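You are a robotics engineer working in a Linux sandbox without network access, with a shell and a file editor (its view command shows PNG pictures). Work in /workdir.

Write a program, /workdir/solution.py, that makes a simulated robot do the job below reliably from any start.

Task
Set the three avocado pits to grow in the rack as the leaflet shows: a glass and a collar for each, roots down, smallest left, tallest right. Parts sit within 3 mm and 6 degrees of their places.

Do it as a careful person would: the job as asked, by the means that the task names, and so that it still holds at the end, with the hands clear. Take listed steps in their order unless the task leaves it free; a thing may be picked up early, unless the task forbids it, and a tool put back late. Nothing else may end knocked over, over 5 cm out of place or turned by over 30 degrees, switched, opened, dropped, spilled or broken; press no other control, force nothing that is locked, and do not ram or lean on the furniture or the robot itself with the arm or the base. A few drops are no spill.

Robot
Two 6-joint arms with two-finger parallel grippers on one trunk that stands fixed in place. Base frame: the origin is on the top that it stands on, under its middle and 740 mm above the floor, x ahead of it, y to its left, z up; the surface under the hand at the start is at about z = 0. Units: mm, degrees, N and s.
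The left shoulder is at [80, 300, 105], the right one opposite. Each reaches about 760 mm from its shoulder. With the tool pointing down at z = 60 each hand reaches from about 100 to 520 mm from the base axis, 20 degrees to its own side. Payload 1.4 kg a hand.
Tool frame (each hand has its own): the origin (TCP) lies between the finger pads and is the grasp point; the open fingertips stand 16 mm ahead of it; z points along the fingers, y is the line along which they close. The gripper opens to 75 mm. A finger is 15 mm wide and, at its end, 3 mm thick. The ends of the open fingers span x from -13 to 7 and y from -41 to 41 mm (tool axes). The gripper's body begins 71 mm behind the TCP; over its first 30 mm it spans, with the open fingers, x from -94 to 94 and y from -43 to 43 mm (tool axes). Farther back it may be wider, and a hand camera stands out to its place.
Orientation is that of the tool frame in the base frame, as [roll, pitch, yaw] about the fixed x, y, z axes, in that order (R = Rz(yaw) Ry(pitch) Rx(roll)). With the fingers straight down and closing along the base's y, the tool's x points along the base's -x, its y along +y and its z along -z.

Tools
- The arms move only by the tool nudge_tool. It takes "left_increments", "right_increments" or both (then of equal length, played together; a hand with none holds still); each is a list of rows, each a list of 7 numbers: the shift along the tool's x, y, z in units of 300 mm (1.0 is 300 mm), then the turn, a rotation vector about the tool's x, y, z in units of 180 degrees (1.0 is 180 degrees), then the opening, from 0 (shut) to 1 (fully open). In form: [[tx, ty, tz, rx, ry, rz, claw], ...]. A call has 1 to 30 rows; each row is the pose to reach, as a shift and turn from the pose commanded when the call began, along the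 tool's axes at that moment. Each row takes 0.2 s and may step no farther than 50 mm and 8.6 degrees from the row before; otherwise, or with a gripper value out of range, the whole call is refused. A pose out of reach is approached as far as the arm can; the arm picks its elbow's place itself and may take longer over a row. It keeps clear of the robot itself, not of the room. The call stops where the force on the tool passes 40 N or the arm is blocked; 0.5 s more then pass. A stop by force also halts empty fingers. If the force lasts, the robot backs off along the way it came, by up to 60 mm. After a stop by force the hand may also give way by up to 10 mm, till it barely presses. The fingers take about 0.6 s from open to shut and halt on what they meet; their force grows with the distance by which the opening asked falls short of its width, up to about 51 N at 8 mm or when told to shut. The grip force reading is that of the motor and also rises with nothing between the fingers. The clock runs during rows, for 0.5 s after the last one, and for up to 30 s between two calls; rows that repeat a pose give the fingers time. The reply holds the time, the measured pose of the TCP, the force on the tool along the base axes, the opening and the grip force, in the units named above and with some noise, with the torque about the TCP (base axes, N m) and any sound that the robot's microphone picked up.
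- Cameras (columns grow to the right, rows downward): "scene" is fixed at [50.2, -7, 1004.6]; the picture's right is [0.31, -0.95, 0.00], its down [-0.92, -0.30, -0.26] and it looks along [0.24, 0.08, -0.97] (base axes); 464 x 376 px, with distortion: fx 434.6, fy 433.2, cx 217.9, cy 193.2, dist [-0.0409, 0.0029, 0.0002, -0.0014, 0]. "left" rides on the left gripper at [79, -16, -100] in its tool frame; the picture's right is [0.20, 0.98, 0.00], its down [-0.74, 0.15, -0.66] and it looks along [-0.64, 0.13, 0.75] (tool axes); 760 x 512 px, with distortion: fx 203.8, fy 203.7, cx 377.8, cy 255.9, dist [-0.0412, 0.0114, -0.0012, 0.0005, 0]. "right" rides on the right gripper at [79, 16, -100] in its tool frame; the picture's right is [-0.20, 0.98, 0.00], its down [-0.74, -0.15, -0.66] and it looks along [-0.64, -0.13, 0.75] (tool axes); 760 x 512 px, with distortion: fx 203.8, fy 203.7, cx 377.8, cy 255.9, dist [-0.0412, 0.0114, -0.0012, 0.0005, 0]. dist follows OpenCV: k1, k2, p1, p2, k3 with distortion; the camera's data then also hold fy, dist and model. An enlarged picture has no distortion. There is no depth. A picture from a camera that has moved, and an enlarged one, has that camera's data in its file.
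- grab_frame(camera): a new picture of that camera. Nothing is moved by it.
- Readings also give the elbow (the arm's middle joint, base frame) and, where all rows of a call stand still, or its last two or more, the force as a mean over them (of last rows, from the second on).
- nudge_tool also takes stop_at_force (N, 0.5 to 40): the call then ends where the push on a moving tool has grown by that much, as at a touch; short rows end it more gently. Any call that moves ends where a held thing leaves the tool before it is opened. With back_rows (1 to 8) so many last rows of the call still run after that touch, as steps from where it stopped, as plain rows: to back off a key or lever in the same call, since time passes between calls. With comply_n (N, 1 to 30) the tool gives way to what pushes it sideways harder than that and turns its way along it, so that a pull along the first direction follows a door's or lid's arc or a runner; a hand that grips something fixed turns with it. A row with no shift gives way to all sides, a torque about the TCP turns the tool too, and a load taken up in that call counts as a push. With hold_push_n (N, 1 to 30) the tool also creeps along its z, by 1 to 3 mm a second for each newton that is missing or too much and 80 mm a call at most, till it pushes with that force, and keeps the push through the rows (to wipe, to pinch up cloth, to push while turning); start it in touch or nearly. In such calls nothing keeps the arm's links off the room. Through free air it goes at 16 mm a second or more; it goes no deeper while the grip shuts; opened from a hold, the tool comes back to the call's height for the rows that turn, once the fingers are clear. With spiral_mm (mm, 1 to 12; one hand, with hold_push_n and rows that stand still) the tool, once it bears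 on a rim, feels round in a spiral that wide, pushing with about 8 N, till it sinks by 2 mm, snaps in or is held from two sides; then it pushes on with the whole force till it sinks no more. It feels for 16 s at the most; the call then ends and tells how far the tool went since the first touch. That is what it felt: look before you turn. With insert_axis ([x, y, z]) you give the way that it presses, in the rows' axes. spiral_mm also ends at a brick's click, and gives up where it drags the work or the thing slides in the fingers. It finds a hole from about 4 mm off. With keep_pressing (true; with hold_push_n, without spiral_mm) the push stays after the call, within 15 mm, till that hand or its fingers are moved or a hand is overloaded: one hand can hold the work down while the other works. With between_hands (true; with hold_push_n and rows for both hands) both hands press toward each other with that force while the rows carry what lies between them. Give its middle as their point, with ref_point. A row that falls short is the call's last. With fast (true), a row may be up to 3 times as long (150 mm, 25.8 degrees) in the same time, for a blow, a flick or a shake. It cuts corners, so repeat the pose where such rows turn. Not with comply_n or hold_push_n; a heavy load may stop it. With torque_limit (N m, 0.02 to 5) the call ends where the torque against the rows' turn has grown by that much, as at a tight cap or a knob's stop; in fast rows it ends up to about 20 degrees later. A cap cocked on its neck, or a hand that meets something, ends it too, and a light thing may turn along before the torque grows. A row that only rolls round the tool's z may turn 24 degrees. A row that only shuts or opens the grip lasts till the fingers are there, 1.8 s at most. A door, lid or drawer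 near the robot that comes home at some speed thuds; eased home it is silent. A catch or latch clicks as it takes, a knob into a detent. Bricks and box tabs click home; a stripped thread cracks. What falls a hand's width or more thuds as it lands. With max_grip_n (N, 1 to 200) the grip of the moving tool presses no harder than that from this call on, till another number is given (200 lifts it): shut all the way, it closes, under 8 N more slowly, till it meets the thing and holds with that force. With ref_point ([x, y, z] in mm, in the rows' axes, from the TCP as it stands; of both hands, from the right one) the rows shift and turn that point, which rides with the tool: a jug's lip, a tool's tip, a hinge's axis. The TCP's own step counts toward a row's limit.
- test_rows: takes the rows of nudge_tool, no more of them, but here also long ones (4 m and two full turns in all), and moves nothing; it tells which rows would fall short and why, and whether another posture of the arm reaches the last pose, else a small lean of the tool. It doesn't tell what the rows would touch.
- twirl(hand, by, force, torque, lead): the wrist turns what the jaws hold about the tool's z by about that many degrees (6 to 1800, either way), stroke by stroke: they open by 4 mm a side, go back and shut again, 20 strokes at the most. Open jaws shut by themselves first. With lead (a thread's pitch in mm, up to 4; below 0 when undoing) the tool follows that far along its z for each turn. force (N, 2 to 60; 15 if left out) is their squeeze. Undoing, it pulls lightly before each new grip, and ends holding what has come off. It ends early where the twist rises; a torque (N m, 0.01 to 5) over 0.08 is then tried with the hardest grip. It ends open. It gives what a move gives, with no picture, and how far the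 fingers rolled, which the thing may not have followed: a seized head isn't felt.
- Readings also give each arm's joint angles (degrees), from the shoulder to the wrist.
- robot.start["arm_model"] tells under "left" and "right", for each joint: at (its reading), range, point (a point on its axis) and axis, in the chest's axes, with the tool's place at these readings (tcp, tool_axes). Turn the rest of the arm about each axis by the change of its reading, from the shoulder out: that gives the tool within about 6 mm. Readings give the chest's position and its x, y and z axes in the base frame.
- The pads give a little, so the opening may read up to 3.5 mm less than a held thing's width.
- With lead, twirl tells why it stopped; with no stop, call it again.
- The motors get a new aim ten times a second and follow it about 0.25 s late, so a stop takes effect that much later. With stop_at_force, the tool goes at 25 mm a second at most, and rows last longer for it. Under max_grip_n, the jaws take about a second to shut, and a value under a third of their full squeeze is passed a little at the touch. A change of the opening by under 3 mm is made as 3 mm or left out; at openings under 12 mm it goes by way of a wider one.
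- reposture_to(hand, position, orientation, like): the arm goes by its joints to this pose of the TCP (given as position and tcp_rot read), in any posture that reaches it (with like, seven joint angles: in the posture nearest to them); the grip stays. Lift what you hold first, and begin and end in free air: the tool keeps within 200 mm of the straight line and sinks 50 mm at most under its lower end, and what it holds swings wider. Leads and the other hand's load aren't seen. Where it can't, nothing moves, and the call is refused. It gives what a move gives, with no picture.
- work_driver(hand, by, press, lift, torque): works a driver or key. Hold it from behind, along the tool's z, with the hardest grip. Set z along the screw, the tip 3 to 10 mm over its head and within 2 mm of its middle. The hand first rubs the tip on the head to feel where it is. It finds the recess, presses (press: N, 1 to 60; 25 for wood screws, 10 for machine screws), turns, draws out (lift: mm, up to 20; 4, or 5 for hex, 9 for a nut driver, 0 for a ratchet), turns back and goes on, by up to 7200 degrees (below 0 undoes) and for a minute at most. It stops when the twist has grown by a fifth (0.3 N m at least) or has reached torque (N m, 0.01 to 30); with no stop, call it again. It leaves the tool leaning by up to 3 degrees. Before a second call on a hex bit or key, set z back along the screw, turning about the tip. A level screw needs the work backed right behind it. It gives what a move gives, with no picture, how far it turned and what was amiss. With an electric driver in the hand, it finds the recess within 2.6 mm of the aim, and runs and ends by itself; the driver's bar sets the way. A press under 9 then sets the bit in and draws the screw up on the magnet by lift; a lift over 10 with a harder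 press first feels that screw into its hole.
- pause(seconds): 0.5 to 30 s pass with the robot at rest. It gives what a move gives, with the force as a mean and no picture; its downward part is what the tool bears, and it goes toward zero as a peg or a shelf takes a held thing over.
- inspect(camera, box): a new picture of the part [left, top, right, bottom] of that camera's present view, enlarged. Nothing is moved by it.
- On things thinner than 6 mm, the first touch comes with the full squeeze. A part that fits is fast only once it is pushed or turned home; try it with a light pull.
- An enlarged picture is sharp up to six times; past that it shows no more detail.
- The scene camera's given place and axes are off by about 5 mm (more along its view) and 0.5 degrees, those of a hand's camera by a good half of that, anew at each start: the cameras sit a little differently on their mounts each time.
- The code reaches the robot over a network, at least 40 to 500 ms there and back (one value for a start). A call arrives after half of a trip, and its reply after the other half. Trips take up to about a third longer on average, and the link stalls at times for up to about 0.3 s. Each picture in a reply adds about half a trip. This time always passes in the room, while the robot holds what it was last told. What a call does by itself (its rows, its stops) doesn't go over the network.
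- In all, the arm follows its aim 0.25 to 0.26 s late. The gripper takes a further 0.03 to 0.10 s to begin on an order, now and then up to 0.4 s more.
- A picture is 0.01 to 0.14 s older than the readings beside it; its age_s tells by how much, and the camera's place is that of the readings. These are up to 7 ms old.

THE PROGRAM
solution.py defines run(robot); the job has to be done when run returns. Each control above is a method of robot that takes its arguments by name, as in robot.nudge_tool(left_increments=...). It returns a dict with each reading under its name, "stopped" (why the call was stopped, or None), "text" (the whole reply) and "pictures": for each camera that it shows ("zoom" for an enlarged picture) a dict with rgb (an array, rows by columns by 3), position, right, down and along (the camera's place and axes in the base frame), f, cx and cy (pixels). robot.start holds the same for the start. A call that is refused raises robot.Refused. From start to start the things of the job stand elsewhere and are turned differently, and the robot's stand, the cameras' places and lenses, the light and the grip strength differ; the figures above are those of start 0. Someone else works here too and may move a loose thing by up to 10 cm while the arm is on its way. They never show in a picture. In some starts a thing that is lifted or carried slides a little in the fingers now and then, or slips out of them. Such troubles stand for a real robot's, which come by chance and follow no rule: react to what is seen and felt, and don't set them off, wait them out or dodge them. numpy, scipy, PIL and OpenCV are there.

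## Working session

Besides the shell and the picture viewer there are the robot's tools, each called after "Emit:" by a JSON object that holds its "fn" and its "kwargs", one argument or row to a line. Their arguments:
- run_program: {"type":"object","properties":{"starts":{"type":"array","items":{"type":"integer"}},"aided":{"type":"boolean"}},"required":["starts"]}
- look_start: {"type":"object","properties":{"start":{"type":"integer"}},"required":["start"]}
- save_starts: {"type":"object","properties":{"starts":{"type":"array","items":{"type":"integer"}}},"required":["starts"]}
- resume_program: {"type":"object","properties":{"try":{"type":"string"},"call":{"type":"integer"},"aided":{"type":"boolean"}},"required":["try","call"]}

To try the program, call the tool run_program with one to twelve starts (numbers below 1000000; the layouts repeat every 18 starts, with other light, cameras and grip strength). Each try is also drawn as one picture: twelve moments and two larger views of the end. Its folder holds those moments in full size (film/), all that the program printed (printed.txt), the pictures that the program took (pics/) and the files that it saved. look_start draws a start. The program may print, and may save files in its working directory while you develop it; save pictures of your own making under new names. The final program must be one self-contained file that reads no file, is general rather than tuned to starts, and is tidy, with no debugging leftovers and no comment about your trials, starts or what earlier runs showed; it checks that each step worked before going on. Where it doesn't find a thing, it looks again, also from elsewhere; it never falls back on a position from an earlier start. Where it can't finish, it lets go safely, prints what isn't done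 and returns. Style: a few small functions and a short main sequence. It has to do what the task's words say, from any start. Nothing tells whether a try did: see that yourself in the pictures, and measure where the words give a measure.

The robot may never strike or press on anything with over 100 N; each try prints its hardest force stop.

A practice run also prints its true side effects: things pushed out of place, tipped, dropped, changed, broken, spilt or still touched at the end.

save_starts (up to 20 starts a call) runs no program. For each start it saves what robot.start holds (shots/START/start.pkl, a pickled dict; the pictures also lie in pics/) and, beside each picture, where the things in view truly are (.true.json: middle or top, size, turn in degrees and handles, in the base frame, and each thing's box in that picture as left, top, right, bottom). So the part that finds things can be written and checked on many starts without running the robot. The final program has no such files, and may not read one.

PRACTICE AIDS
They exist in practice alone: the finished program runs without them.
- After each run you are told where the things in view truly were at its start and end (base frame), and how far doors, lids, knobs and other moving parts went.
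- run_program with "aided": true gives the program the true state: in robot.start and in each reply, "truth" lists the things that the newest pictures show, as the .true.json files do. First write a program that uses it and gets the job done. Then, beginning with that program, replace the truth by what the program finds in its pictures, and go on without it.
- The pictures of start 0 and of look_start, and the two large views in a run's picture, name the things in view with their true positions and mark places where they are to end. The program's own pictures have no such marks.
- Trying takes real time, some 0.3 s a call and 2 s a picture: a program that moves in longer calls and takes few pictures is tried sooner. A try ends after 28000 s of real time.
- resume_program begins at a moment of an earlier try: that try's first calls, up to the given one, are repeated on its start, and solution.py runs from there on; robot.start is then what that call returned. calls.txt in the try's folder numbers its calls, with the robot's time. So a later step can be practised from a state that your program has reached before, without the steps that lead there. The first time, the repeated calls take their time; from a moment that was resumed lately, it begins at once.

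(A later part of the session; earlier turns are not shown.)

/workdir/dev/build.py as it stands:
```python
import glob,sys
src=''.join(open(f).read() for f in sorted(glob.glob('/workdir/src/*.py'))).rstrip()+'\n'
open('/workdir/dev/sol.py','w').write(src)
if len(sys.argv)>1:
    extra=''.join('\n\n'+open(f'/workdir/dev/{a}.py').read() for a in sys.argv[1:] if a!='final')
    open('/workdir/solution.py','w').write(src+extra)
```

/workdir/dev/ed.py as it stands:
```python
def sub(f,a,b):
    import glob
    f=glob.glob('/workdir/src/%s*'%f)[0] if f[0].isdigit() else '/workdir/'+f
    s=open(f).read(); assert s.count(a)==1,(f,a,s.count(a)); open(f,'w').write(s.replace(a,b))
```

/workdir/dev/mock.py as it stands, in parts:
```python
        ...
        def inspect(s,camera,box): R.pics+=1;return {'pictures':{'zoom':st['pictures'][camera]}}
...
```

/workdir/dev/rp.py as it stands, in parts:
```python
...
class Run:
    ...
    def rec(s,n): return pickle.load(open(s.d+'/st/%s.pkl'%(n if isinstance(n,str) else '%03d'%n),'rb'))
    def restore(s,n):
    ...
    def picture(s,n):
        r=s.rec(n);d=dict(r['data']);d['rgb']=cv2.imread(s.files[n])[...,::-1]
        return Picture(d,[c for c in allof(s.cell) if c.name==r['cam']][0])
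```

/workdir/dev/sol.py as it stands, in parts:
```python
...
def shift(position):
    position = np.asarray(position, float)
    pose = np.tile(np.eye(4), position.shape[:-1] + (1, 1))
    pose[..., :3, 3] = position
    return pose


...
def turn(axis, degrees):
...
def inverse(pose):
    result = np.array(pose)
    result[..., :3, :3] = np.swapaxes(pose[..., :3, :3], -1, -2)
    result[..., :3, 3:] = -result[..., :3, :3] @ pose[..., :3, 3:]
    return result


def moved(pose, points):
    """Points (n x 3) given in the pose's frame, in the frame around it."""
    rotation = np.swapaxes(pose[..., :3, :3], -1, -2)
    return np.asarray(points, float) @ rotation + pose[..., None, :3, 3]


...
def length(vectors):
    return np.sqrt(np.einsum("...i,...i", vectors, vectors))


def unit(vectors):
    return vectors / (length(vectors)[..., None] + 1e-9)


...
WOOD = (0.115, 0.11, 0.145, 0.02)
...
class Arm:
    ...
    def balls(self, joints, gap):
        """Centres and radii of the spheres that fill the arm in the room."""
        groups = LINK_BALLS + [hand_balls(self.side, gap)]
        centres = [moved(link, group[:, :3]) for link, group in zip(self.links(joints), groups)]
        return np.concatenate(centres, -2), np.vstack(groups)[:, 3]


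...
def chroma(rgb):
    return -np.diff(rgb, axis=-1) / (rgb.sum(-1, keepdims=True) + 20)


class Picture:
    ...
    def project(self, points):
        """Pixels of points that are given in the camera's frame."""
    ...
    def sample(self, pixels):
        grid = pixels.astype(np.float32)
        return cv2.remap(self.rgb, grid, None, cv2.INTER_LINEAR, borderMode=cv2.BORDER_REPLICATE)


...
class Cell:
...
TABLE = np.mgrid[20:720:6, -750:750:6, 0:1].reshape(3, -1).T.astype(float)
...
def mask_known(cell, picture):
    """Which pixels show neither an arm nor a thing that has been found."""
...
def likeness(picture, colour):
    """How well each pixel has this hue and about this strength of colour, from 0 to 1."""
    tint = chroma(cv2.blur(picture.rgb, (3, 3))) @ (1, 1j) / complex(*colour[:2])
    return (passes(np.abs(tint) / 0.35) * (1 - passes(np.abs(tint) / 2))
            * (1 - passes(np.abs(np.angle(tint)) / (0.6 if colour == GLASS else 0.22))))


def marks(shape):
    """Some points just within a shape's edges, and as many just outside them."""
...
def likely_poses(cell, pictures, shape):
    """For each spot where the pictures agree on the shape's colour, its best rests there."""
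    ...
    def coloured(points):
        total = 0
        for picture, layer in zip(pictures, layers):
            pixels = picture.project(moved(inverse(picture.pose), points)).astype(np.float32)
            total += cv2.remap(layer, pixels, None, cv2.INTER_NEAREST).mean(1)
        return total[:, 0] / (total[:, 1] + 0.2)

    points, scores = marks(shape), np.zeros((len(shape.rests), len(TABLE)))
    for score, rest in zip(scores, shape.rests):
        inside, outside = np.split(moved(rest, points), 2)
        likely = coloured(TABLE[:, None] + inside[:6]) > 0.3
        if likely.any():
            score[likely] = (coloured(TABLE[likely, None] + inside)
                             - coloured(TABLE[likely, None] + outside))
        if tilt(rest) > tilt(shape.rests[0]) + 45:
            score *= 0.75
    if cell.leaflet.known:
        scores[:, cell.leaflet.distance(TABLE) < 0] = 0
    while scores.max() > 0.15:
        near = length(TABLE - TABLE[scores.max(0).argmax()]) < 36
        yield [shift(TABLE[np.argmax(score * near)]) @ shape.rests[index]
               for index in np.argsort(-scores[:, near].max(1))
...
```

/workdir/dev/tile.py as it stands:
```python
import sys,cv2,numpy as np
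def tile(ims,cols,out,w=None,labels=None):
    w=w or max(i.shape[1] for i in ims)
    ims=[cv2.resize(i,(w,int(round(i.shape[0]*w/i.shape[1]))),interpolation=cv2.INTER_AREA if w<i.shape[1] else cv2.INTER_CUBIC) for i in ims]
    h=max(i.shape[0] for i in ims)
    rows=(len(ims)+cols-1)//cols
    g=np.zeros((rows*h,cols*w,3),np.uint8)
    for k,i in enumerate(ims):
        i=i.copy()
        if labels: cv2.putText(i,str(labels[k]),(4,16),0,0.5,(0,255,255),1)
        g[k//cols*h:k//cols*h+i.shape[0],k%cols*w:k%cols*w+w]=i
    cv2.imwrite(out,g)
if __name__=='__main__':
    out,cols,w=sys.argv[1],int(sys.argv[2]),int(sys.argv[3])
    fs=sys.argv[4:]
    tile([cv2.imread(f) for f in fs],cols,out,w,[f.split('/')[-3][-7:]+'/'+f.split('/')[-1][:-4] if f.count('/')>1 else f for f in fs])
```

```bash
cd /workdir && cat src/80_job.py; cat dev/hooks.py; cat dev/rp.py; cat dev/v1.py
```

```text
# --------------------------------------------------------------- choosing grips

AZIMUTHS = turn(Z, np.arange(0, 360, 10))
STANDOFF, HOVER, LIFT = 65, 30, 60

# grip: the tool pose in the part's frame. rest: where it is put down on its way, if it is.
Plan = namedtuple("Plan", "cost arm part grip rest", defaults=[None])


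def stance_costs(cell, arm, part, tools):
    """How tight it is to pass through all these tool poses; inf where it can't be done.

    Till the part is in the fingers, something is kept in reserve.
    """
    joints = arm.solve(np.array(tools))
    margin, reserve = joint_margin(joints).min(0), 0 if arm.held else 3
    able, costs = margin > 1 + 2 * reserve, np.full(margin.shape, np.inf)
    room = clearances(cell, arm, joints[:, able], open_gap(part), part).min(0)
    tightness = np.exp(-room / 10).sum(-1) + 40 / margin[able] + (joints[0, able, 0] / 45) ** 2
    costs[able] = np.where(room.min(-1) > reserve - 3, tightness, np.inf)
    return costs


def open_gap(part):
    return part.kind.width + 14


def backed_off(tool):
    return slide(Z, 15) @ tool @ slide(Z, -55)


def picking_costs(cell, arm, part, tools):
    passed = [tools @ slide(Z, -short) for short in (0, STANDOFF / 2, STANDOFF)]
    return stance_costs(cell, arm, part, passed + [slide(Z, LIFT) @ tools])


def placing_costs(cell, arm, part, tools):
    passed = [slide(Z, height) @ tools for height in (0, part.kind.depth + HOVER)]
    return stance_costs(cell, arm, part, passed + [backed_off(tools)])


def cheapest(plans):
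    return min(plans, key=lambda plan: plan.cost)


def plan_move(cell, part, start, end):
    """The best way to take a part from one pose to another, turned any way about its axis.

    After setbacks, chance has a say, so that other ways get tried.
    """
    plans = []
    for arm in cell.arms:
        grips = AZIMUTHS[:, None] @ part.kind.grips
        picking = picking_costs(cell, arm, part, start @ grips)
        placing = placing_costs(cell, arm, part, end @ grips)
        costs = picking.min(0) + placing.min(0) + 0.7 * np.arange(len(part.kind.grips))
        costs += cell.random.uniform(0, 2 * cell.setbacks, len(costs))
        best = np.argmin(costs)
        plans.append(Plan(costs[best], arm, part, grips[np.argmin(picking[:, best]), best]))
    return cheapest(plans)


def free_rests(cell, part):
    """Poses, in random order, in which a part can be left clear of the other things."""
    within = (TABLE @ BEARINGS.T < cell.extent - 25).all(1)
    rests = part.shape.rests if part.shape.colour == SEED else part.shape.rests[:1]
    for spot in cell.random.permutation(TABLE[within]):
        pose = shift(spot) @ cell.random.choice(rests)
        centres = moved(pose, part.shape.balls[:, :3])
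        if all(thing.distance(centres).min() > 45 for thing in cell.things(part)):
            yield pose


def plan_relay(cell, part, rest, place):
    there = plan_move(cell, part, grip_frame(part), rest)
    return there._replace(cost=there.cost + plan_move(cell, part, rest, place).cost, rest=rest)


def grip_frame(part):
    """The frame for a part's grips; a pit in its collar is taken as if it stood upright."""
    return shift(part.pose()[:3, 3]) if part.is_pit and part.carrier else part.pose()


def plan_step(cell, step):
    """How to bring a part to its place or, failing that, to where it can be retaken."""
    kind, place = cell.parts[step].kind, cell.place(step)
    parts = [part for part in cell.parts if part.kind is kind and part not in cell.placed.values()]
    parts = [part for part in parts if part.carrier] or parts
    plan = cheapest(plan_move(cell, part, grip_frame(part), place) for part in parts)
    if plan.cost == np.inf:
        plan = cheapest([plan] + [plan_relay(cell, part, rest, place) for part in parts
                                  for rest in islice(free_rests(cell, part), 30)])
    if plan.cost == np.inf:
        cell.lose(plan.part)
        raise Setback(f"no grip takes the {kind.name} to its place")
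    return plan


# ---------------------------------------------------------- picking and placing

IN_HAND, SEATED, BEDDED = np.array([2, 1, 2, 3, 4, 3]), spread(1, 2), spread(0.2, 4)


def pick(cell, arm, part, grip):
    """Look, close in, look again, grip the part and lift it."""
    park(cell, cell.other(arm))
    arm.gap = open_gap(part)
    travel(cell, arm, arm.solve(grip_frame(part) @ grip @ slide(Z, -STANDOFF)))
    keep_track(cell)
    for short, tolerance in ((35, 3), (6, 1.5)):
        if not (look(cell, arm.camera, [part])[0] or look_all_round(cell, [part])[0]):
            cell.lose(part)
            raise Setback(f"the {part.name} isn't where it was")
        settle(cell, arm, grip_frame(part) @ grip @ slide(Z, -short), tolerance)
    settle(cell, arm, grip_frame(part) @ grip, 1)
    set_fingers(cell, arm, 0, max_grip_n=part.kind.force)
    lift = part.kind.depth + HOVER if part.carrier else LIFT
    part.taken_from = part.pose()
    off_centre = (inverse(arm.pose()) @ grip_frame(part) @ grip)[Y, 3]
    part.put(shift(-off_centre * arm.pose()[:3, Y]) @ part.pose(), IN_HAND, arm)
    arm.held = part
    check_hold(cell, arm)
    glide(cell, arm, slide(Z, lift) @ arm.pose())
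    check_hold(cell, arm)
    look_all_round(cell, [part])


def check_hold(cell, arm):
    part = arm.held
    if part and abs(arm.felt_gap - part.kind.width + 1) > 6:
        arm.held = None
        cell.lose(part)
        raise Setback(f"the {part.name} isn't in the fingers")


def tool_for(arm, pose, height=0):
    """The tool pose that brings the held part so high over this pose."""
    return slide(Z, height) @ pose @ inverse(arm.held.pose()) @ arm.pose()


def held_costs(cell, arm, pose):
    """How tight it is to bring the held part to this pose, for each turn about its axis."""
    return placing_costs(cell, arm, arm.held, tool_for(arm, pose @ AZIMUTHS, 2))


def carry_over(cell, arm, pose):
    """Carry the held part over a pose; tells how it is turned about its axis there."""
    costs = held_costs(cell, arm, pose)
    if costs.min() == np.inf:
        raise Blocked(f"the {arm.held.name} can't be placed as it is held")
    azimuth = AZIMUTHS[np.argmin(costs)]
    travel(cell, arm, arm.solve(tool_for(arm, pose @ azimuth, arm.held.kind.depth + HOVER)))
    check_hold(cell, arm)
    return azimuth


def watch_from_side(cell, arm, seated):
    """Bring the other arm's camera to where it sees across the fingers that place a part."""
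    other, part = cell.other(arm), arm.held
    points = moved(slide(Z, -HOVER) @ part.pose(), part.shape.balls[:, :3])
    across = unit(seated[:3, Y] * (1, 1, 0))
    across *= np.sign(across @ (other.foot - seated)[:3, 3])
    eye = points.mean(0) + 250 * across + (0, 0, 100)
    go_and_face(cell, other, points, eye, arm.solve(np.array([seated, backed_off(seated)])))


def put_in(cell, arm, step):
    """Carry the held part over its place, line it up by sight, lower it and let it go."""
    part, kind = arm.held, arm.held.kind
    under = cell.bearer(step)
    azimuth = carry_over(cell, arm, cell.place(step))

    def seat():
        pose = cell.place(step)
        if part.is_pit:
            pose[:2, 3] = moved(under.pose(), [(0, 0, 15)])[0, :2]
        return pose @ azimuth

    def line_up(height, tolerance, reach):
        """Hold the part so high over its seat, truest at this reach below its origin."""
        check_hold(cell, arm)
        if not all(look_all_round(cell, [under, part])):
            keep_track(cell)
            raise Setback(f"the {part.name} and the {under.name} don't show as expected")
        point = moved(inverse(arm.pose()) @ part.pose(), [(0, 0, -reach)])[0]
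        settle(cell, arm, tool_for(arm, seat(), height), (tolerance, tolerance, 1.5), point)

    watch_from_side(cell, arm, tool_for(arm, seat()))
    if under is not cell.rack:
        look_all_round(cell, [cell.rack])
    line_up(kind.depth + 8, 1.5, 0)
    if part.is_pit:
        line_up(kind.depth + 3, 1.2, kind.depth)
        lower(cell, arm, tool_for(arm, seat(), 10))
        line_up(4, 0.7, 0)
        bed_in(cell, arm, under, seat())
    else:
        line_up(kind.depth + 3, 0.5, 0)
        lower(cell, arm, tool_for(arm, seat(), -2))
        let_go(cell, arm, seat(), SEATED, under)


def bed_in(cell, arm, collar, seat):
    """Let the collar's cone centre a pit before it is let go, or else it rolls askew."""
    over_rim = moved(inverse(collar.pose()) @ tool_for(arm, seat), [FINGERTIP])[0, Z] - COLLAR_TOP
    for press in (2.5, 1):
        glide(cell, arm, tool_for(arm, seat, max(0, 1.5 - over_rim) - press), 3)
    cell.estimate.loosen(collar.block, level_spread(0.7, 0))
    let_go(cell, arm, seat, BEDDED, collar)


def put_down(cell, arm, rest):
    """Leave the held part on the table."""
    rest = rest @ carry_over(cell, arm, rest)
    look_all_round(cell, [arm.held])
    lower(cell, arm, tool_for(arm, rest, -1))
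    let_go(cell, arm, rest, ON_TABLE)


def lower(cell, arm, tool):
    """Go down slowly, and come back up if something is in the way."""
    start = arm.pose()
    way = twist_between(start, tool)
    shares = np.linspace(0, 1, min(int(length(way) / 4), 28) + 2)[1:]
    line = start @ from_twist(np.outer(shares, way))
    send(cell, arm, arm.reading_at(arm.solve(line)), stop_at_force=18)
    check_hold(cell, arm)
    if arm.pose()[Z, 3] - tool[Z, 3] > 7:
        glide(cell, arm, slide(Z, HOVER) @ start)
        raise Setback(f"the {arm.held.name} doesn't go in")


def let_go(cell, arm, pose, freedom, carrier=None):
    part, arm.held = arm.held, None
    part.put(pose, freedom, carrier)
    set_fingers(cell, arm, open_gap(part))
    glide(cell, arm, backed_off(arm.pose()))


def sits_in_place(cell, part, step):
    """Whether a part is seen to sit in its place; in doubt, look from elsewhere."""
    points = moved(cell.place(step), part.shape.balls[:, :3]) + (0, 0, 30)
    for arm in (None, *cell.arms):
        if arm:
            towards = unit((arm.foot - cell.place(step))[:3, 3] * (1, 1, 0))
            go_and_face(cell, arm, points, points.mean(0) + 200 * towards + (0, 0, 80))
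        seen = look_all_round(cell, [cell.bearer(step), part])[1]
        error = inverse(cell.place(step)) @ part.pose()
        doubt = np.sqrt(cell.estimate.covariance.diagonal()[part.block[3:5]].sum())
        if seen and length(error[:3, 3]) < 2.5 and tilt(error) + 1.5 * doubt < 6:
            return True
    if not seen:
        cell.lose(part)
    return False


# ---------------------------------------------------------------------- the job

def bring_part(cell, step):
    """Bring a part to this step's place and tell which, or bring one a stage nearer."""
    for arm in cell.arms:
        if arm.held:
            park(cell, cell.other(arm))
            part = arm.held
            break
    else:
        _, arm, part, grip, rest = plan_step(cell, step)
        pick(cell, arm, part, grip)
        if rest is not None:
            put_down(cell, arm, rest)
            return None
    put_in(cell, arm, step)
    return part


def do_step(cell, step):
    there = [part for part in cell.parts if part.kind is cell.parts[step].kind
             and length((part.pose() - cell.place(step))[:3, 3]) < 2.3 and tilt(part.pose()) < 3.5]
    part = there[0] if there else bring_part(cell, step)
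    if part:
        if not sits_in_place(cell, part, step):
            raise Setback(f"the {part.name} doesn't sit in its place")
        cell.placed[step], cell.setbacks = part, 0


def empty_hand(cell, arm):
    """Leave what the hand holds on the table, open it and raise it."""
    with suppress(Setback):
        check_hold(cell, arm)
    if arm.held and not cell.seeking():
        rests = list(islice(free_rests(cell, arm.held), 100)) or [arm.held.taken_from]
        put_down(cell, arm, min(rests, key=lambda rest: held_costs(cell, arm, rest).min()))
    if not arm.held and not arm.gap:
        set_fingers(cell, arm, FULL_GAP)
    for _ in range(int((165 - arm.pose()[Z, 3]) / 30)):
        glide(cell, arm, slide(Z, 30) @ arm.pose())


def withdraw(cell):
    """Leave both hands empty and parked, as far as that can be done."""
    for _, action, arm in product(range(2), (empty_hand, park), cell.arms):
        with suppress(Setback):
            action(cell, arm)


def run(robot):
    cell = Cell(robot)
    for _ in range(50):
        try:
            find_all(cell)
            do_step(cell, cell.open_steps()[0])
            if not cell.open_steps():
                withdraw(cell)
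                keep_track(cell)
        except Setback as setback:
            print(f"Setback: {setback}.")
            cell.setbacks += 1
            withdraw(cell)
        if not cell.open_steps() or cell.setbacks > PATIENCE:
            break
    missing = [cell.parts[step].name for step in cell.open_steps()]
    print("Not in place: " + ", ".join(missing) if missing else "All parts are in place.")
# ---- development hooks
import pickle as _pk, time as _time, os as _os, traceback as _tb, sys as _sys
np.set_printoptions(precision=1, suppress=True, linewidth=170)
_LOG = open('log.txt', 'w'); _N = [0]; _TRUTH = {}; _T0 = _time.time(); _CELL = []; _SIM = [0]
_os.makedirs('ov', exist_ok=True); _os.makedirs('st', exist_ok=True)
def log(*a): print('%4.0f/%3.0f/%4.0f' % (_time.time() - _T0, _time.process_time(), _SIM[0]), *a, file=_LOG, flush=True)
def _state(cell):
    names = {id(t): i for i, t in enumerate(_all(cell) + cell.arms)}
    return dict(e=cell.estimate.errors.copy(), c=cell.estimate.covariance.astype(np.float32), extent=cell.extent, placed={k: cell.parts.index(p) for k, p in cell.placed.items()}, heading=cell.heading,
                things=[(t.local, t.freedom, names.get(id(t.carrier))) for t in _all(cell)],
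                arms=[(a.reading, a.joints, a.felt_gap, a.gap, names.get(id(a.held))) for a in cell.arms])
def _all(cell): return [cell.scene, cell.arms[0].camera, cell.arms[1].camera, cell.rack, cell.leaflet] + cell.parts
class _Robot:
    def __init__(s, r):
        s.r = r; s.start = r.start; s.Refused = r.Refused; s.truth = r.start.get('truth')
        _pk.dump(r.start, open('st/start.pkl', 'wb'))
    def __getattr__(s, name):
        def call(**kw):
            reply = getattr(s.r, name)(**kw); _N[0] += 1
            if reply.get('time_s'): _SIM[0] = reply['time_s']
            if reply.get('pictures'):
                s.truth = reply.get('truth')
                data = dict(list(reply['pictures'].values())[0]); data.pop('rgb')
                _pk.dump(dict(state=_state(_CELL[0]), data=data, cam=kw['camera'], truth=s.truth), open('st/%03d.pkl' % _N[0], 'wb'))
            else:
                odd = {k: v for k, v in reply.items() if v is not None and 'joints allow' not in k and not k.startswith(('left_', 'right_', 'chest', 'text', 'time_s', 'pictures', 'truth'))}
                if odd: log('   #%d' % _N[0], odd)
            return reply
        return call
_Cell = Cell
def Cell(robot):
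    _CELL.append(_Cell(_Robot(robot))); return _CELL[0]
_send = send
def send(cell, arm, readings, **o):
    r = _send(cell, arm, readings, **o)
    log('  #%d' % _N[0], arm.name[0], _sys._getframe(2).f_code.co_name, len(readings), 'at', arm.pose()[:3, 3], 'err', (arm.reading - readings[-1])[:3, 3], 'F', arm.force, 'gap', arm.felt_gap, o or '')
    return r
_fit = fit_outline; _FITS = []
def fit_outline(picture, shape, pose, prior, hidden):
    f = _fit(picture, shape, pose, prior, hidden); _FITS.append((f, pose, hidden)); return f
_observe = observe
def truth_of(cell, thing):
    c = moved(thing.pose(), [(0, 0, {'glass': 45, 'collar': 12, 'rack': 41, 'split pit': -9.1, 'budding pit': -6.1, 'leafy pit': 11.2}[thing.name])])[0]
    ts = [t for t in cell.robot.truth or [] if thing.name.split()[0] in t['name']]
    if not ts: return ''
    t = min(ts, key=lambda t: length(t['centre'] - c))
    return 'est-true %s tilt %.1f/%s' % (c - t['centre'], tilt(thing.pose()), t['tilt'])
def observe(cell, picture, thing):
    if not picture: return None
    _FITS.clear(); share = _observe(cell, picture, thing)
    f, pose, hidden = max(_FITS, key=lambda t: t[0].share)
    log('   #%d' % _N[0], picture.camera.name[0], thing.name + (str(cell.parts.index(thing)) if thing in cell.parts else ''), 'share', ['%.2f' % t[0].share for t in _FITS], 'n', f.count, 'off', f.offset, truth_of(cell, thing))
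    if not hasattr(picture, 'ov'): picture.ov = np.clip(picture.rgb, 0, 255).astype(np.uint8)[..., ::-1].copy(); picture.n = _N[0]
    if f.count:
        pose = pose @ from_twist(f.offset); e = visible_edges(thing.shape, pose, picture, hidden)
        for p in picture.project(moved(pose, e.points)): cv2.circle(picture.ov, tuple(np.rint(p).astype(int)), 1, (255, 0, 0) if share else (0, 0, 255), -1)
    cv2.imwrite('ov/%03d_%s.jpg' % (picture.n, picture.camera.name[0]), picture.ov)
    return share
def _sb(s, *a):
    Exception.__init__(s, *a); log('SETBACK #%d' % _N[0], *a); _pk.dump(dict(state=_state(_CELL[0])), open('st/%03d_setback.pkl' % _N[0], 'wb'))
Setback.__init__ = _sb
_lettering = lettering
def lettering(cell, picture, side):
    r = _lettering(cell, picture, side); log('LETTER #%d' % _N[0], side, '%.2f' % r); return r
_identify = identify; _evidence = evidence_for; _EV = []
def evidence_for(*a): _EV.append(_evidence(*a)); return _EV[-1]
def identify(cell, things, poses, carrier=None):
    _EV.clear(); _identify(cell, things, poses, carrier); got = [t for t in things if t.known]
    ev = np.reshape(_EV, (len({t.name for t in things}), len(poses), -1)).sum(-1).max(1)
    log('IDENT #%d' % _N[0], poses[0][:2, 3], len(poses), ev.round(), got[0].name + ' tilt %.0f' % tilt(got[0].pose()) if got else 'rejected ' + things[0].name)
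_do_step = do_step
def do_step(cell, step):
    P = cell.rack.pose(); log('STEP #%d' % _N[0], step, 'rack', P[:2, 3], round(np.degrees(np.arctan2(P[1, 0], P[0, 0])), 1)); _do_step(cell, step)
_pick = pick
def pick(cell, arm, part, grip):
    log('PICK #%d' % _N[0], arm.name, part.name, 'lean %.0f' % np.degrees(np.arctan2(-grip[2, 0], -grip[2, 2])), part.pose()[:3, 3]); _pick(cell, arm, part, grip)
_sits = sits_in_place
def sits_in_place(cell, part, step):
    r = _sits(cell, part, step)
    if part.known: e = inverse(cell.place(step)) @ part.pose(); log('CHECK #%d' % _N[0], part.name, r, e[:3, 3], truth_of(cell, part) or 'tilt %.1f' % tilt(e))
    return r
_run = run
def run(robot):
    try: _run(robot)
    except Exception: log('CRASH', _tb.format_exc())
    if robot.start.get('truth') is not None:
        ts = {}
        for c in ('scene', 'left', 'right'): ts.update({(t['name'], tuple(t['centre'])): t for t in robot.grab_frame(camera=c)['truth']})
        log('END', [(t['name'][:5], t['tilt']) for t in ts.values() if t['centre'][2] > 60 and 'leaflet' not in t['name']])
"""Load recorded pictures and states of a run."""
import pickle,glob,os,sys,json
import sol
from sol import *
from tile import tile
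np.set_printoptions(precision=2,suppress=True,linewidth=170)
def allof(cell): return [cell.scene, cell.arms[0].camera, cell.arms[1].camera, cell.rack, cell.leaflet] + cell.parts
class Run:
    def __init__(s,d):
        s.d='/workdir/runs/'+d;s.start=pickle.load(open(s.d+'/st/start.pkl','rb'));s.cell=Cell(s)
        s.ns=sorted(int(os.path.basename(f)[:-4]) for f in glob.glob(s.d+'/st/*[0-9].pkl'))
        s.files=dict(zip(s.ns,sorted(glob.glob(s.d+'/pics/*.png'),key=lambda f:int(os.path.basename(f).split('_')[0]))[len(glob.glob(s.d+'/pics/000_*.png')) or 1:]))
    def rec(s,n): return pickle.load(open(s.d+'/st/%s.pkl'%(n if isinstance(n,str) else '%03d'%n),'rb'))
    def restore(s,n):
        r=s.rec(n);st=r['state'];c=s.cell;A=allof(c)+c.arms
        if len(st['e'])==len(c.estimate.errors): c.estimate.errors,c.estimate.covariance=st['e'],st['c'].astype(float)
        if 'extent' in st: c.extent=st['extent']
        if 'heading' in st: c.heading,c.placed=st['heading'],{k:c.parts[i] for k,i in st['placed'].items()}
        for t,(l,f,k) in zip(A,st['things']): t.local,t.freedom,t.carrier=l,f,None if k is None else A[k]
        for p in c.parts[6:]:
            if p.local is not None and int(s.d.split('/')[-1][:3])<18: p.local=p.local@slide(Z,-3.5)
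        for a,v in zip(c.arms,st['arms']): a.reading,a.joints,a.felt_gap,a.gap=v[:4];a.held=None if v[4] is None else A[v[4]]
        return r
    def picture(s,n):
        r=s.rec(n);d=dict(r['data']);d['rgb']=cv2.imread(s.files[n])[...,::-1]
        return Picture(d,[c for c in allof(s.cell) if c.name==r['cam']][0])
from rp import *
d=sys.argv[1];R=Run(d);ims=[];L=[]
for n in map(int,sys.argv[2:]):
    if n in R.files:
        g=glob.glob(R.d+'/ov/%03d_*.jpg'%n)
        ims.append(cv2.imread(g[0] if g else R.files[n]));L.append('%d %s'%(n,R.rec(n)['cam']))
if os.path.exists('/workdir/view/a.png'): os.remove('/workdir/view/a.png')
tile(ims,min(3,len(ims)),'/workdir/view/a.png',w=600,labels=L)
```

```bash
cd /workdir && head -30 runs/018_start8/log.txt | cut -c1-200; cd dev; python3 - <<'E'
from rp import *
R=Run('018_start8');print(R.ns[:20])
E
python3 v1.py 018_start8 3 4 5 6 7 8
```

```text
   4/  1/   5   #1 l first_look 21 at [309.2 179.8 348.6] err [ 0.2  0.3 -0.5] F [-1.2 -1.  -1.2] gap 74.9 
   6/  1/  10   #2 r first_look 21 at [ 309.2 -179.9  349.9] err [ 0.2 -0.8  0.8] F [1.  0.  1.3] gap 74.9 
  17/  3/  16   #6 l first_look 16 at [345.1 294.9 264.2] err [-0.2 -0.4 -0.8] F [ 1.8 -0.5  2.2] gap 74.9 
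  19/  3/  20   #7 l first_look 16 at [336.  272.8 349.3] err [0.7 0.9 0.2] F [1.5 0.1 0.4] gap 74.9 
  21/  3/  24   #8 r first_look 16 at [ 344.8 -294.6  263.3] err [-0.7  0.6 -1.4] F [-0.2 -0.2 -1. ] gap 74.9 
  23/  3/  28   #9 r first_look 16 at [ 335.7 -272.8  349.9] err [ 0.4 -1.3  0.8] F [ 0.4 -0.1 -0.1] gap 74.9 
  32/  5/  34   #13 l first_look 16 at [345.6 297.2 263.3] err [-1.7 -0.6  0.6] F [-0.9 -0.5 -1.8] gap 74.9 
  34/  5/  38   #14 l first_look 15 at [252.5 103.1 349.9] err [-0.2  1.4  0.8] F [-1.2 -0.1 -1.3] gap 74.9 
  36/  5/  42   #15 r first_look 16 at [ 346.3 -295.3  262.1] err [-1.   2.1 -0.7] F [-2.1 -0.9 -3. ] gap 74.9 
  38/  5/  45   #16 r first_look 15 at [ 254.1 -102.9  347.4] err [ 1.4 -1.6 -1.7] F [-0.5 -0.3  0.2] gap 74.9 
  47/  8/  45 SETBACK #19 the rack and its leaflet aren't to be seen
  52/  8/  54   #20 l travel 24 at [314.1 299.  479.8] err [-1.8 -1.2 -2.5] F [-0.7 -0.1  0.6] gap 74.9 
  58/  9/  59   #21 r travel 19 at [ 315.2 -299.   482.1] err [-0.7  0.8 -0.2] F [0.4 2.  1.7] gap 74.9 
  61/  9/  64   #22 l first_look 23 at [312.1 180.6 347.9] err [ 3.1  1.1 -1.2] F [0.8 0.8 1.3] gap 74.9 
  64/  9/  69   #23 r first_look 23 at [ 309.5 -179.9  348.7] err [ 0.5 -0.8 -0.4] F [ 0.3  0.1 -0.5] gap 74.9 
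  75/ 11/  76   #27 l first_look 16 at [345.5 296.1 265.1] err [-0.   0.5  0.4] F [ 0.4 -0.9 -0.6] gap 74.9 
  77/ 11/  79   #28 l first_look 16 at [334.4 272.2 348.6] err [-0.9  0.3 -0.5] F [-0.1  0.6  1.6] gap 74.9 
  79/ 11/  83   #29 r first_look 16 at [ 344.1 -294.1  264.9] err [-1.2  0.8 -0.1] F [-1.   0.2 -0.7] gap 74.9 
  82/ 11/  87   #30 r first_look 16 at [ 335.1 -272.   348.8] err [-0.2 -0.5 -0.3] F [-0.1 -0.5 -0.6] gap 74.9 
  93/ 13/  94   #34 l first_look 15 at [345.2 296.1 263.9] err [-1.  -0.5  0.1] F [-1.2 -0.1 -1. ] gap 74.9 
  95/ 13/  97   #35 l first_look 15 at [252.6 101.  346.2] err [-0.1 -0.7 -2.9] F [ 1.5  0.3 -1.2] gap 74.9 
  97/ 13/ 101   #36 r first_look 15 at [ 346.3 -294.7  264.1] err [0.  1.5 0.3] F [-0.6 -0.7 -1.7] gap 74.9 
  99/ 14/ 104   #37 r first_look 15 at [ 253.3 -102.1  348. ] err [ 0.6 -0.8 -1.1] F [-0.3 -0.5 -0.3] gap 74.9 
 106/ 16/ 104 SETBACK #40 the rack and its leaflet aren't to be seen
 109/ 17/ 104 SETBACK #40 no free path for the left arm
 115/ 18/ 114   #41 r travel 23 at [ 315.  -297.8  480.4] err [-0.9  2.  -1.9] F [ 0.4 -1.5 -0.5] gap 74.9 
 118/ 18/ 119   #42 l travel 21 at [316.8 299.1 480.6] err [ 0.9 -1.1 -1.7] F [ 0.1  0.6 -1. ] gap 74.9 
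 121/ 18/ 124   #43 l first_look 23 at [309.5 182.3 349.8] err [0.5 2.8 0.7] F [1.3 0.5 2.2] gap 74.9 
 125/ 18/ 129   #44 r first_look 23 at [ 310.8 -181.2  349.4] err [ 1.8 -2.1  0.3] F [ 0.5  0.5 -0.6] gap 74.9 
 132/ 20/ 136   #48 l first_look 16 at [345.5 294.7 264.2] err [ 0.2 -0.6 -0.8] F [-0.9 -0.1 -1.4] gap 74.9 
[3, 4, 5, 10, 11, 12, 17, 18, 19, 24, 25, 26, 31, 32, 33, 38, 39, 40, 45, 46]
```

View /workdir/view/a.png

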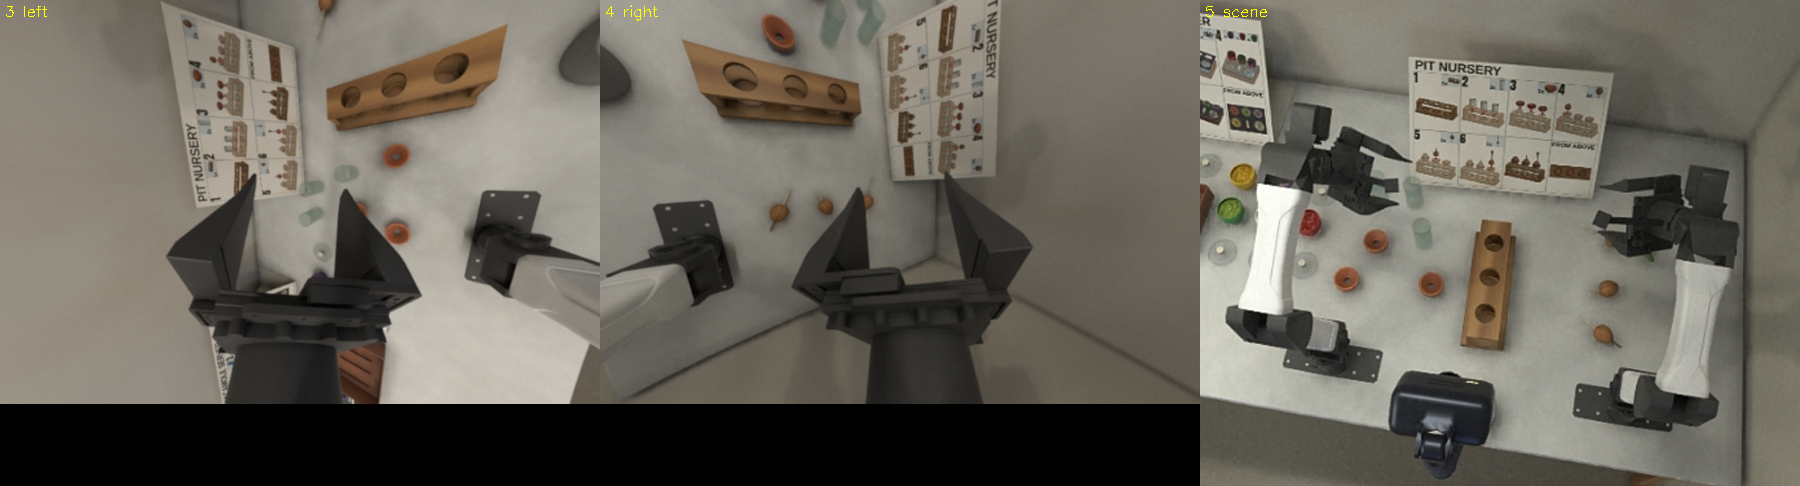

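```bash
cd /workdir/dev && python3 build.py >/dev/null; cat > t7.py <<'E'
from rp import *
R=Run('018_start8');c=R.cell
pics=[]
for n in (3,4,5):
    R.restore(n);p=R.picture(n);p.arm_balls=[a.balls(a.joints,a.felt_gap) for a in c.arms];pics.append(p)
    print(p.camera.name,p.camera.balance)
tr=[t for t in R.rec(5)['truth'] if 'rack' in t['name']][0];print(tr)
pose=shift((*tr['centre'][:2],0))@turn(Z,tr['yaw'] if 'yaw' in tr else tr['turn'])
pts=moved(pose,marks(c.rack.shape))
ims=[]
for p in pics:
    px=p.project(moved(inverse(p.pose),pts));ch=chroma(p.sample(px[None])[0][:100]);print(np.percentile(ch,[25,50,75],axis=0).round(3).tolist())
    l=likeness(p,WOOD);ims.append((np.dstack([l,l,mask_known(c,p)])*255).astype(np.uint8))
    print(cv2.remap(l,px[None].astype(np.float32),None,cv2.INTER_NEAREST).reshape(2,-1).mean(1))
os.remove('/workdir/view/a.png');tile(ims,3,'/workdir/view/a.png',w=600)
E
python3 t7.py
```

```text
left [0.96 0.99 1.06]
right [0.95 0.98 1.07]
scene [0.97 0.98 1.05]
{'name': 'sprouting rack', 'centre': [262.0, 7.0, 41.0], 'size': [260.0, 90.0, 82.0], 'yaw': -177.0, 'tilt': 0, 'foot_top_z': [0.0, 82.0]}
[[0.1, 0.095], [0.107, 0.101], [0.113, 0.109]]
[0.79 0.77]
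[[0.081, 0.07], [0.09, 0.082], [0.097, 0.093]]
[0.78 0.65]
[[0.086, 0.081], [0.096, 0.092], [0.106, 0.103]]
[0.77 0.63]
```

View /workdir/view/a.png

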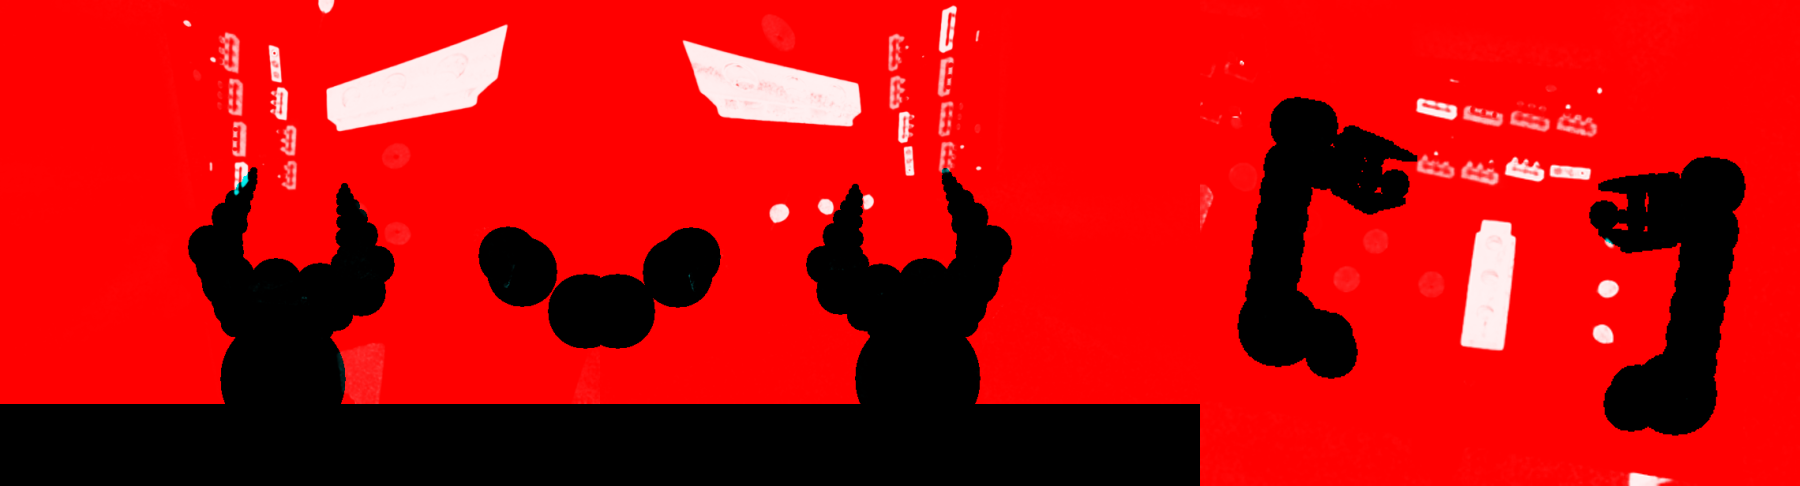

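```bash
cd /workdir/dev && python3 - <<'E'
from ed import sub
sub('70','''    outward = unit(edges.normals[chosen].sum(1))
    return np.vstack([edges.points[chosen] + step * outward for step in (-4, 8)])''','''    points, outward = edges.points[chosen], unit(edges.normals[chosen].sum(1))
    return np.vstack([points + step * outward for step in (-4, max(8, np.ptp(points) / 10))])''')
E
python3 build.py >/dev/null; ls ../runs | tr '\n' ' '; cat > t7.py <<'E'
from rp import *
import inspect,re
src=inspect.getsource(sol.likely_poses).replace('        yield [','        S.append(round(scores.max(),2))\n        yield [')
sol.S=[];exec(src,sol.__dict__)
for d in sorted(glob.glob('/workdir/runs/01[3-9]*')):
    try: R=Run(os.path.basename(d))
    except Exception as e: continue
    if R.ns[:3]!=[3,4,5]: continue
    c=R.cell;pics=[]
    for n in (3,4,5):
        R.restore(n);p=R.picture(n);p.arm_balls=[a.balls(a.joints,a.felt_gap) for a in c.arms];pics.append(p)
    tr=[t for t in R.rec(5)['truth'] if 'rack' in t['name']][0]
    sol.S.clear();P=list(islice(sol.likely_poses(c,pics,c.rack.shape),3))
    print(os.path.basename(d),[float(s) for s in sol.S],[(p[0][:2,3]-tr['centre'][:2]).tolist() for p in P[:1]],[len(p) for p in P], [round((np.degrees(np.arctan2(p[0][1,0],p[0][0,0]))-tr['yaw']+90)%180-90) for p in P[:1]])
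E
python3 t7.py
```

```text
002_start1 003_start0 004_start0 005_start0 005_start17 006_start0 006_start17 007_start0 008_start0 009_start1 009_start17 009_start2 010_start1 010_start17 010_start2 010_start3 011_start2 012_start1 012_start17 012_start3 012_start5 013_start1 013_start17 014_start1 014_start17 014_start3 014_start5 015_start1 015_start17 015_start3 015_start5 016_start5 017_start5 018_start10 018_start11 018_start17 018_start4 018_start6 018_start7 018_start8 018_start9 014_start1 [0.35, 0.25, 0.24] [[6.0, -7.0]] [2, 3, 2] [-2]
014_start17 [0.34, 0.32, 0.28] [[3.0, 10.0]] [2, 2, 2] [2]
014_start3 [0.4, 0.27, 0.26] [[3.0, -1.0]] [2, 2, 4] [-1]
014_start5 [0.32, 0.26, 0.22] [[1.0, -9.0]] [2, 2, 4] [0]
015_start1 [0.35, 0.26, 0.24] [[6.0, -7.0]] [2, 3, 3] [-2]
015_start17 [0.34, 0.32, 0.28] [[3.0, 10.0]] [2, 2, 2] [2]
015_start3 [0.39, 0.27, 0.27] [[3.0, -1.0]] [2, 2, 3] [-1]
015_start5 [0.32, 0.22, 0.21] [[7.0, -9.0]] [2, 3, 8] [0]
018_start10 [0.34, 0.29, 0.27] [[7.0, -8.0]] [3, 3, 2] [1]
018_start11 [0.37, 0.25, 0.23] [[9.0, 9.0]] [1, 2, 3] [-3]
018_start17 [0.34, 0.32, 0.28] [[3.0, 10.0]] [2, 2, 2] [2]
018_start4 [0.34, 0.25, 0.23] [[8.0, -10.0]] [2, 3, 4] [-3]
018_start6 [0.28, 0.25, 0.22] [[4.0, 1.0]] [3, 2, 3] [6]
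018_start7 [0.42, 0.38, 0.32] [[8.0, -21.0]] [3, 2, 4] [5]
018_start8 [0.28, 0.21, 0.2] [[-2.0, 5.0]] [4, 5, 4] [3]
018_start9 [0.29, 0.24, 0.24] [[0.0, 4.0]] [4, 3, 4] [-4]
```

```bash
cd /workdir/dev && cat > t7.py <<'E'
from rp import *
import inspect,re
lp=inspect.getsource(sol.likely_poses).replace('        yield [','        S.append(round(scores.max(),2))\n        yield [').replace('0.15','0.05')
mk=inspect.getsource(sol.marks)
sol.S=[];D=[]
for d in sorted(glob.glob('/workdir/runs/01[58]*')):
    try: R=Run(os.path.basename(d))
    except Exception as e: continue
    if R.ns[:3]!=[3,4,5]: continue
    c=R.cell;pics=[]
    for n in (3,4,5):
        R.restore(n);p=R.picture(n);p.arm_balls=[a.balls(a.joints,a.felt_gap) for a in c.arms];pics.append(p)
    D.append((c,pics,[t for t in R.rec(5)['truth'] if 'rack' in t['name']][0]))
for step,w in ((8,1),(8,.7),(14,1),(14,.7),(26,.6)):
    exec(lp.replace('- coloured(TABLE[likely, None] + outside)','- %f*coloured(TABLE[likely, None] + outside)'%w),sol.__dict__)
    exec(mk.replace('max(8, np.ptp(points) / 10)',str(step)),sol.__dict__)
    out=[]
    for c,pics,tr in D:
        sol.S.clear();p=next(sol.likely_poses(c,pics,c.rack.shape))
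        out.append((sol.S[0]*100,length(p[0][:2,3]-tr['centre'][:2]),abs((np.degrees(np.arctan2(p[0][1,0],p[0][0,0]))-tr['yaw']+90)%180-90),len(p)))
    print(step,w);print(np.array(out).round().astype(int).T)
E
python3 t7.py
```

```text
8 1
[[29 19 20 21 18 20 19 23 18 26 14 18]
 [18 10 10  9  6  9 10  9 12  9  7 13]
 [ 2  2  1  0  1  3  2  3  0  1  3  4]
 [ 1  2  2  2  2  1  2  1  2  2  2  2]]
8 0.7
[[45 36 37 37 34 37 36 39 35 37 33 34]
 [18 10  8  9 14  9 10  9 12 28  7 13]
 [ 2  2  5  0  1  3  2  3  0  5  3  4]
 [ 1  2  3  4  5  3  2  2  3  4  4  4]]
14 1
[[32 25 30 25 24 23 25 27 20 34 19 22]
 [22 13  3 11  5  9 13  9 10 22 11 13]
 [ 2  4  1  0  1  3  4  3  6  5  3  4]
 [ 1  2  2  2  3  2  2  1  2  2  2  4]]
14 0.7
[[46 40 44 40 39 40 40 42 35 44 36 37]
 [22 13  3 11  5  9 13  9 10 22 11 13]
 [ 2  4  1  0  1  3  4  3  6  5  3  4]
 [ 2  3  3  5  3  4  3  3  4  3  4  4]]
26 0.6
[[53 50 54 49 51 53 50 51 46 53 46 45]
 [ 9 10  3 11 11 13 10 13  4 28  7 12]
 [ 2  2  1  0  1  3  2  3  6  5  3  4]
 [ 3  3  4  5  4  4  3  5  4  4  6  5]]
```

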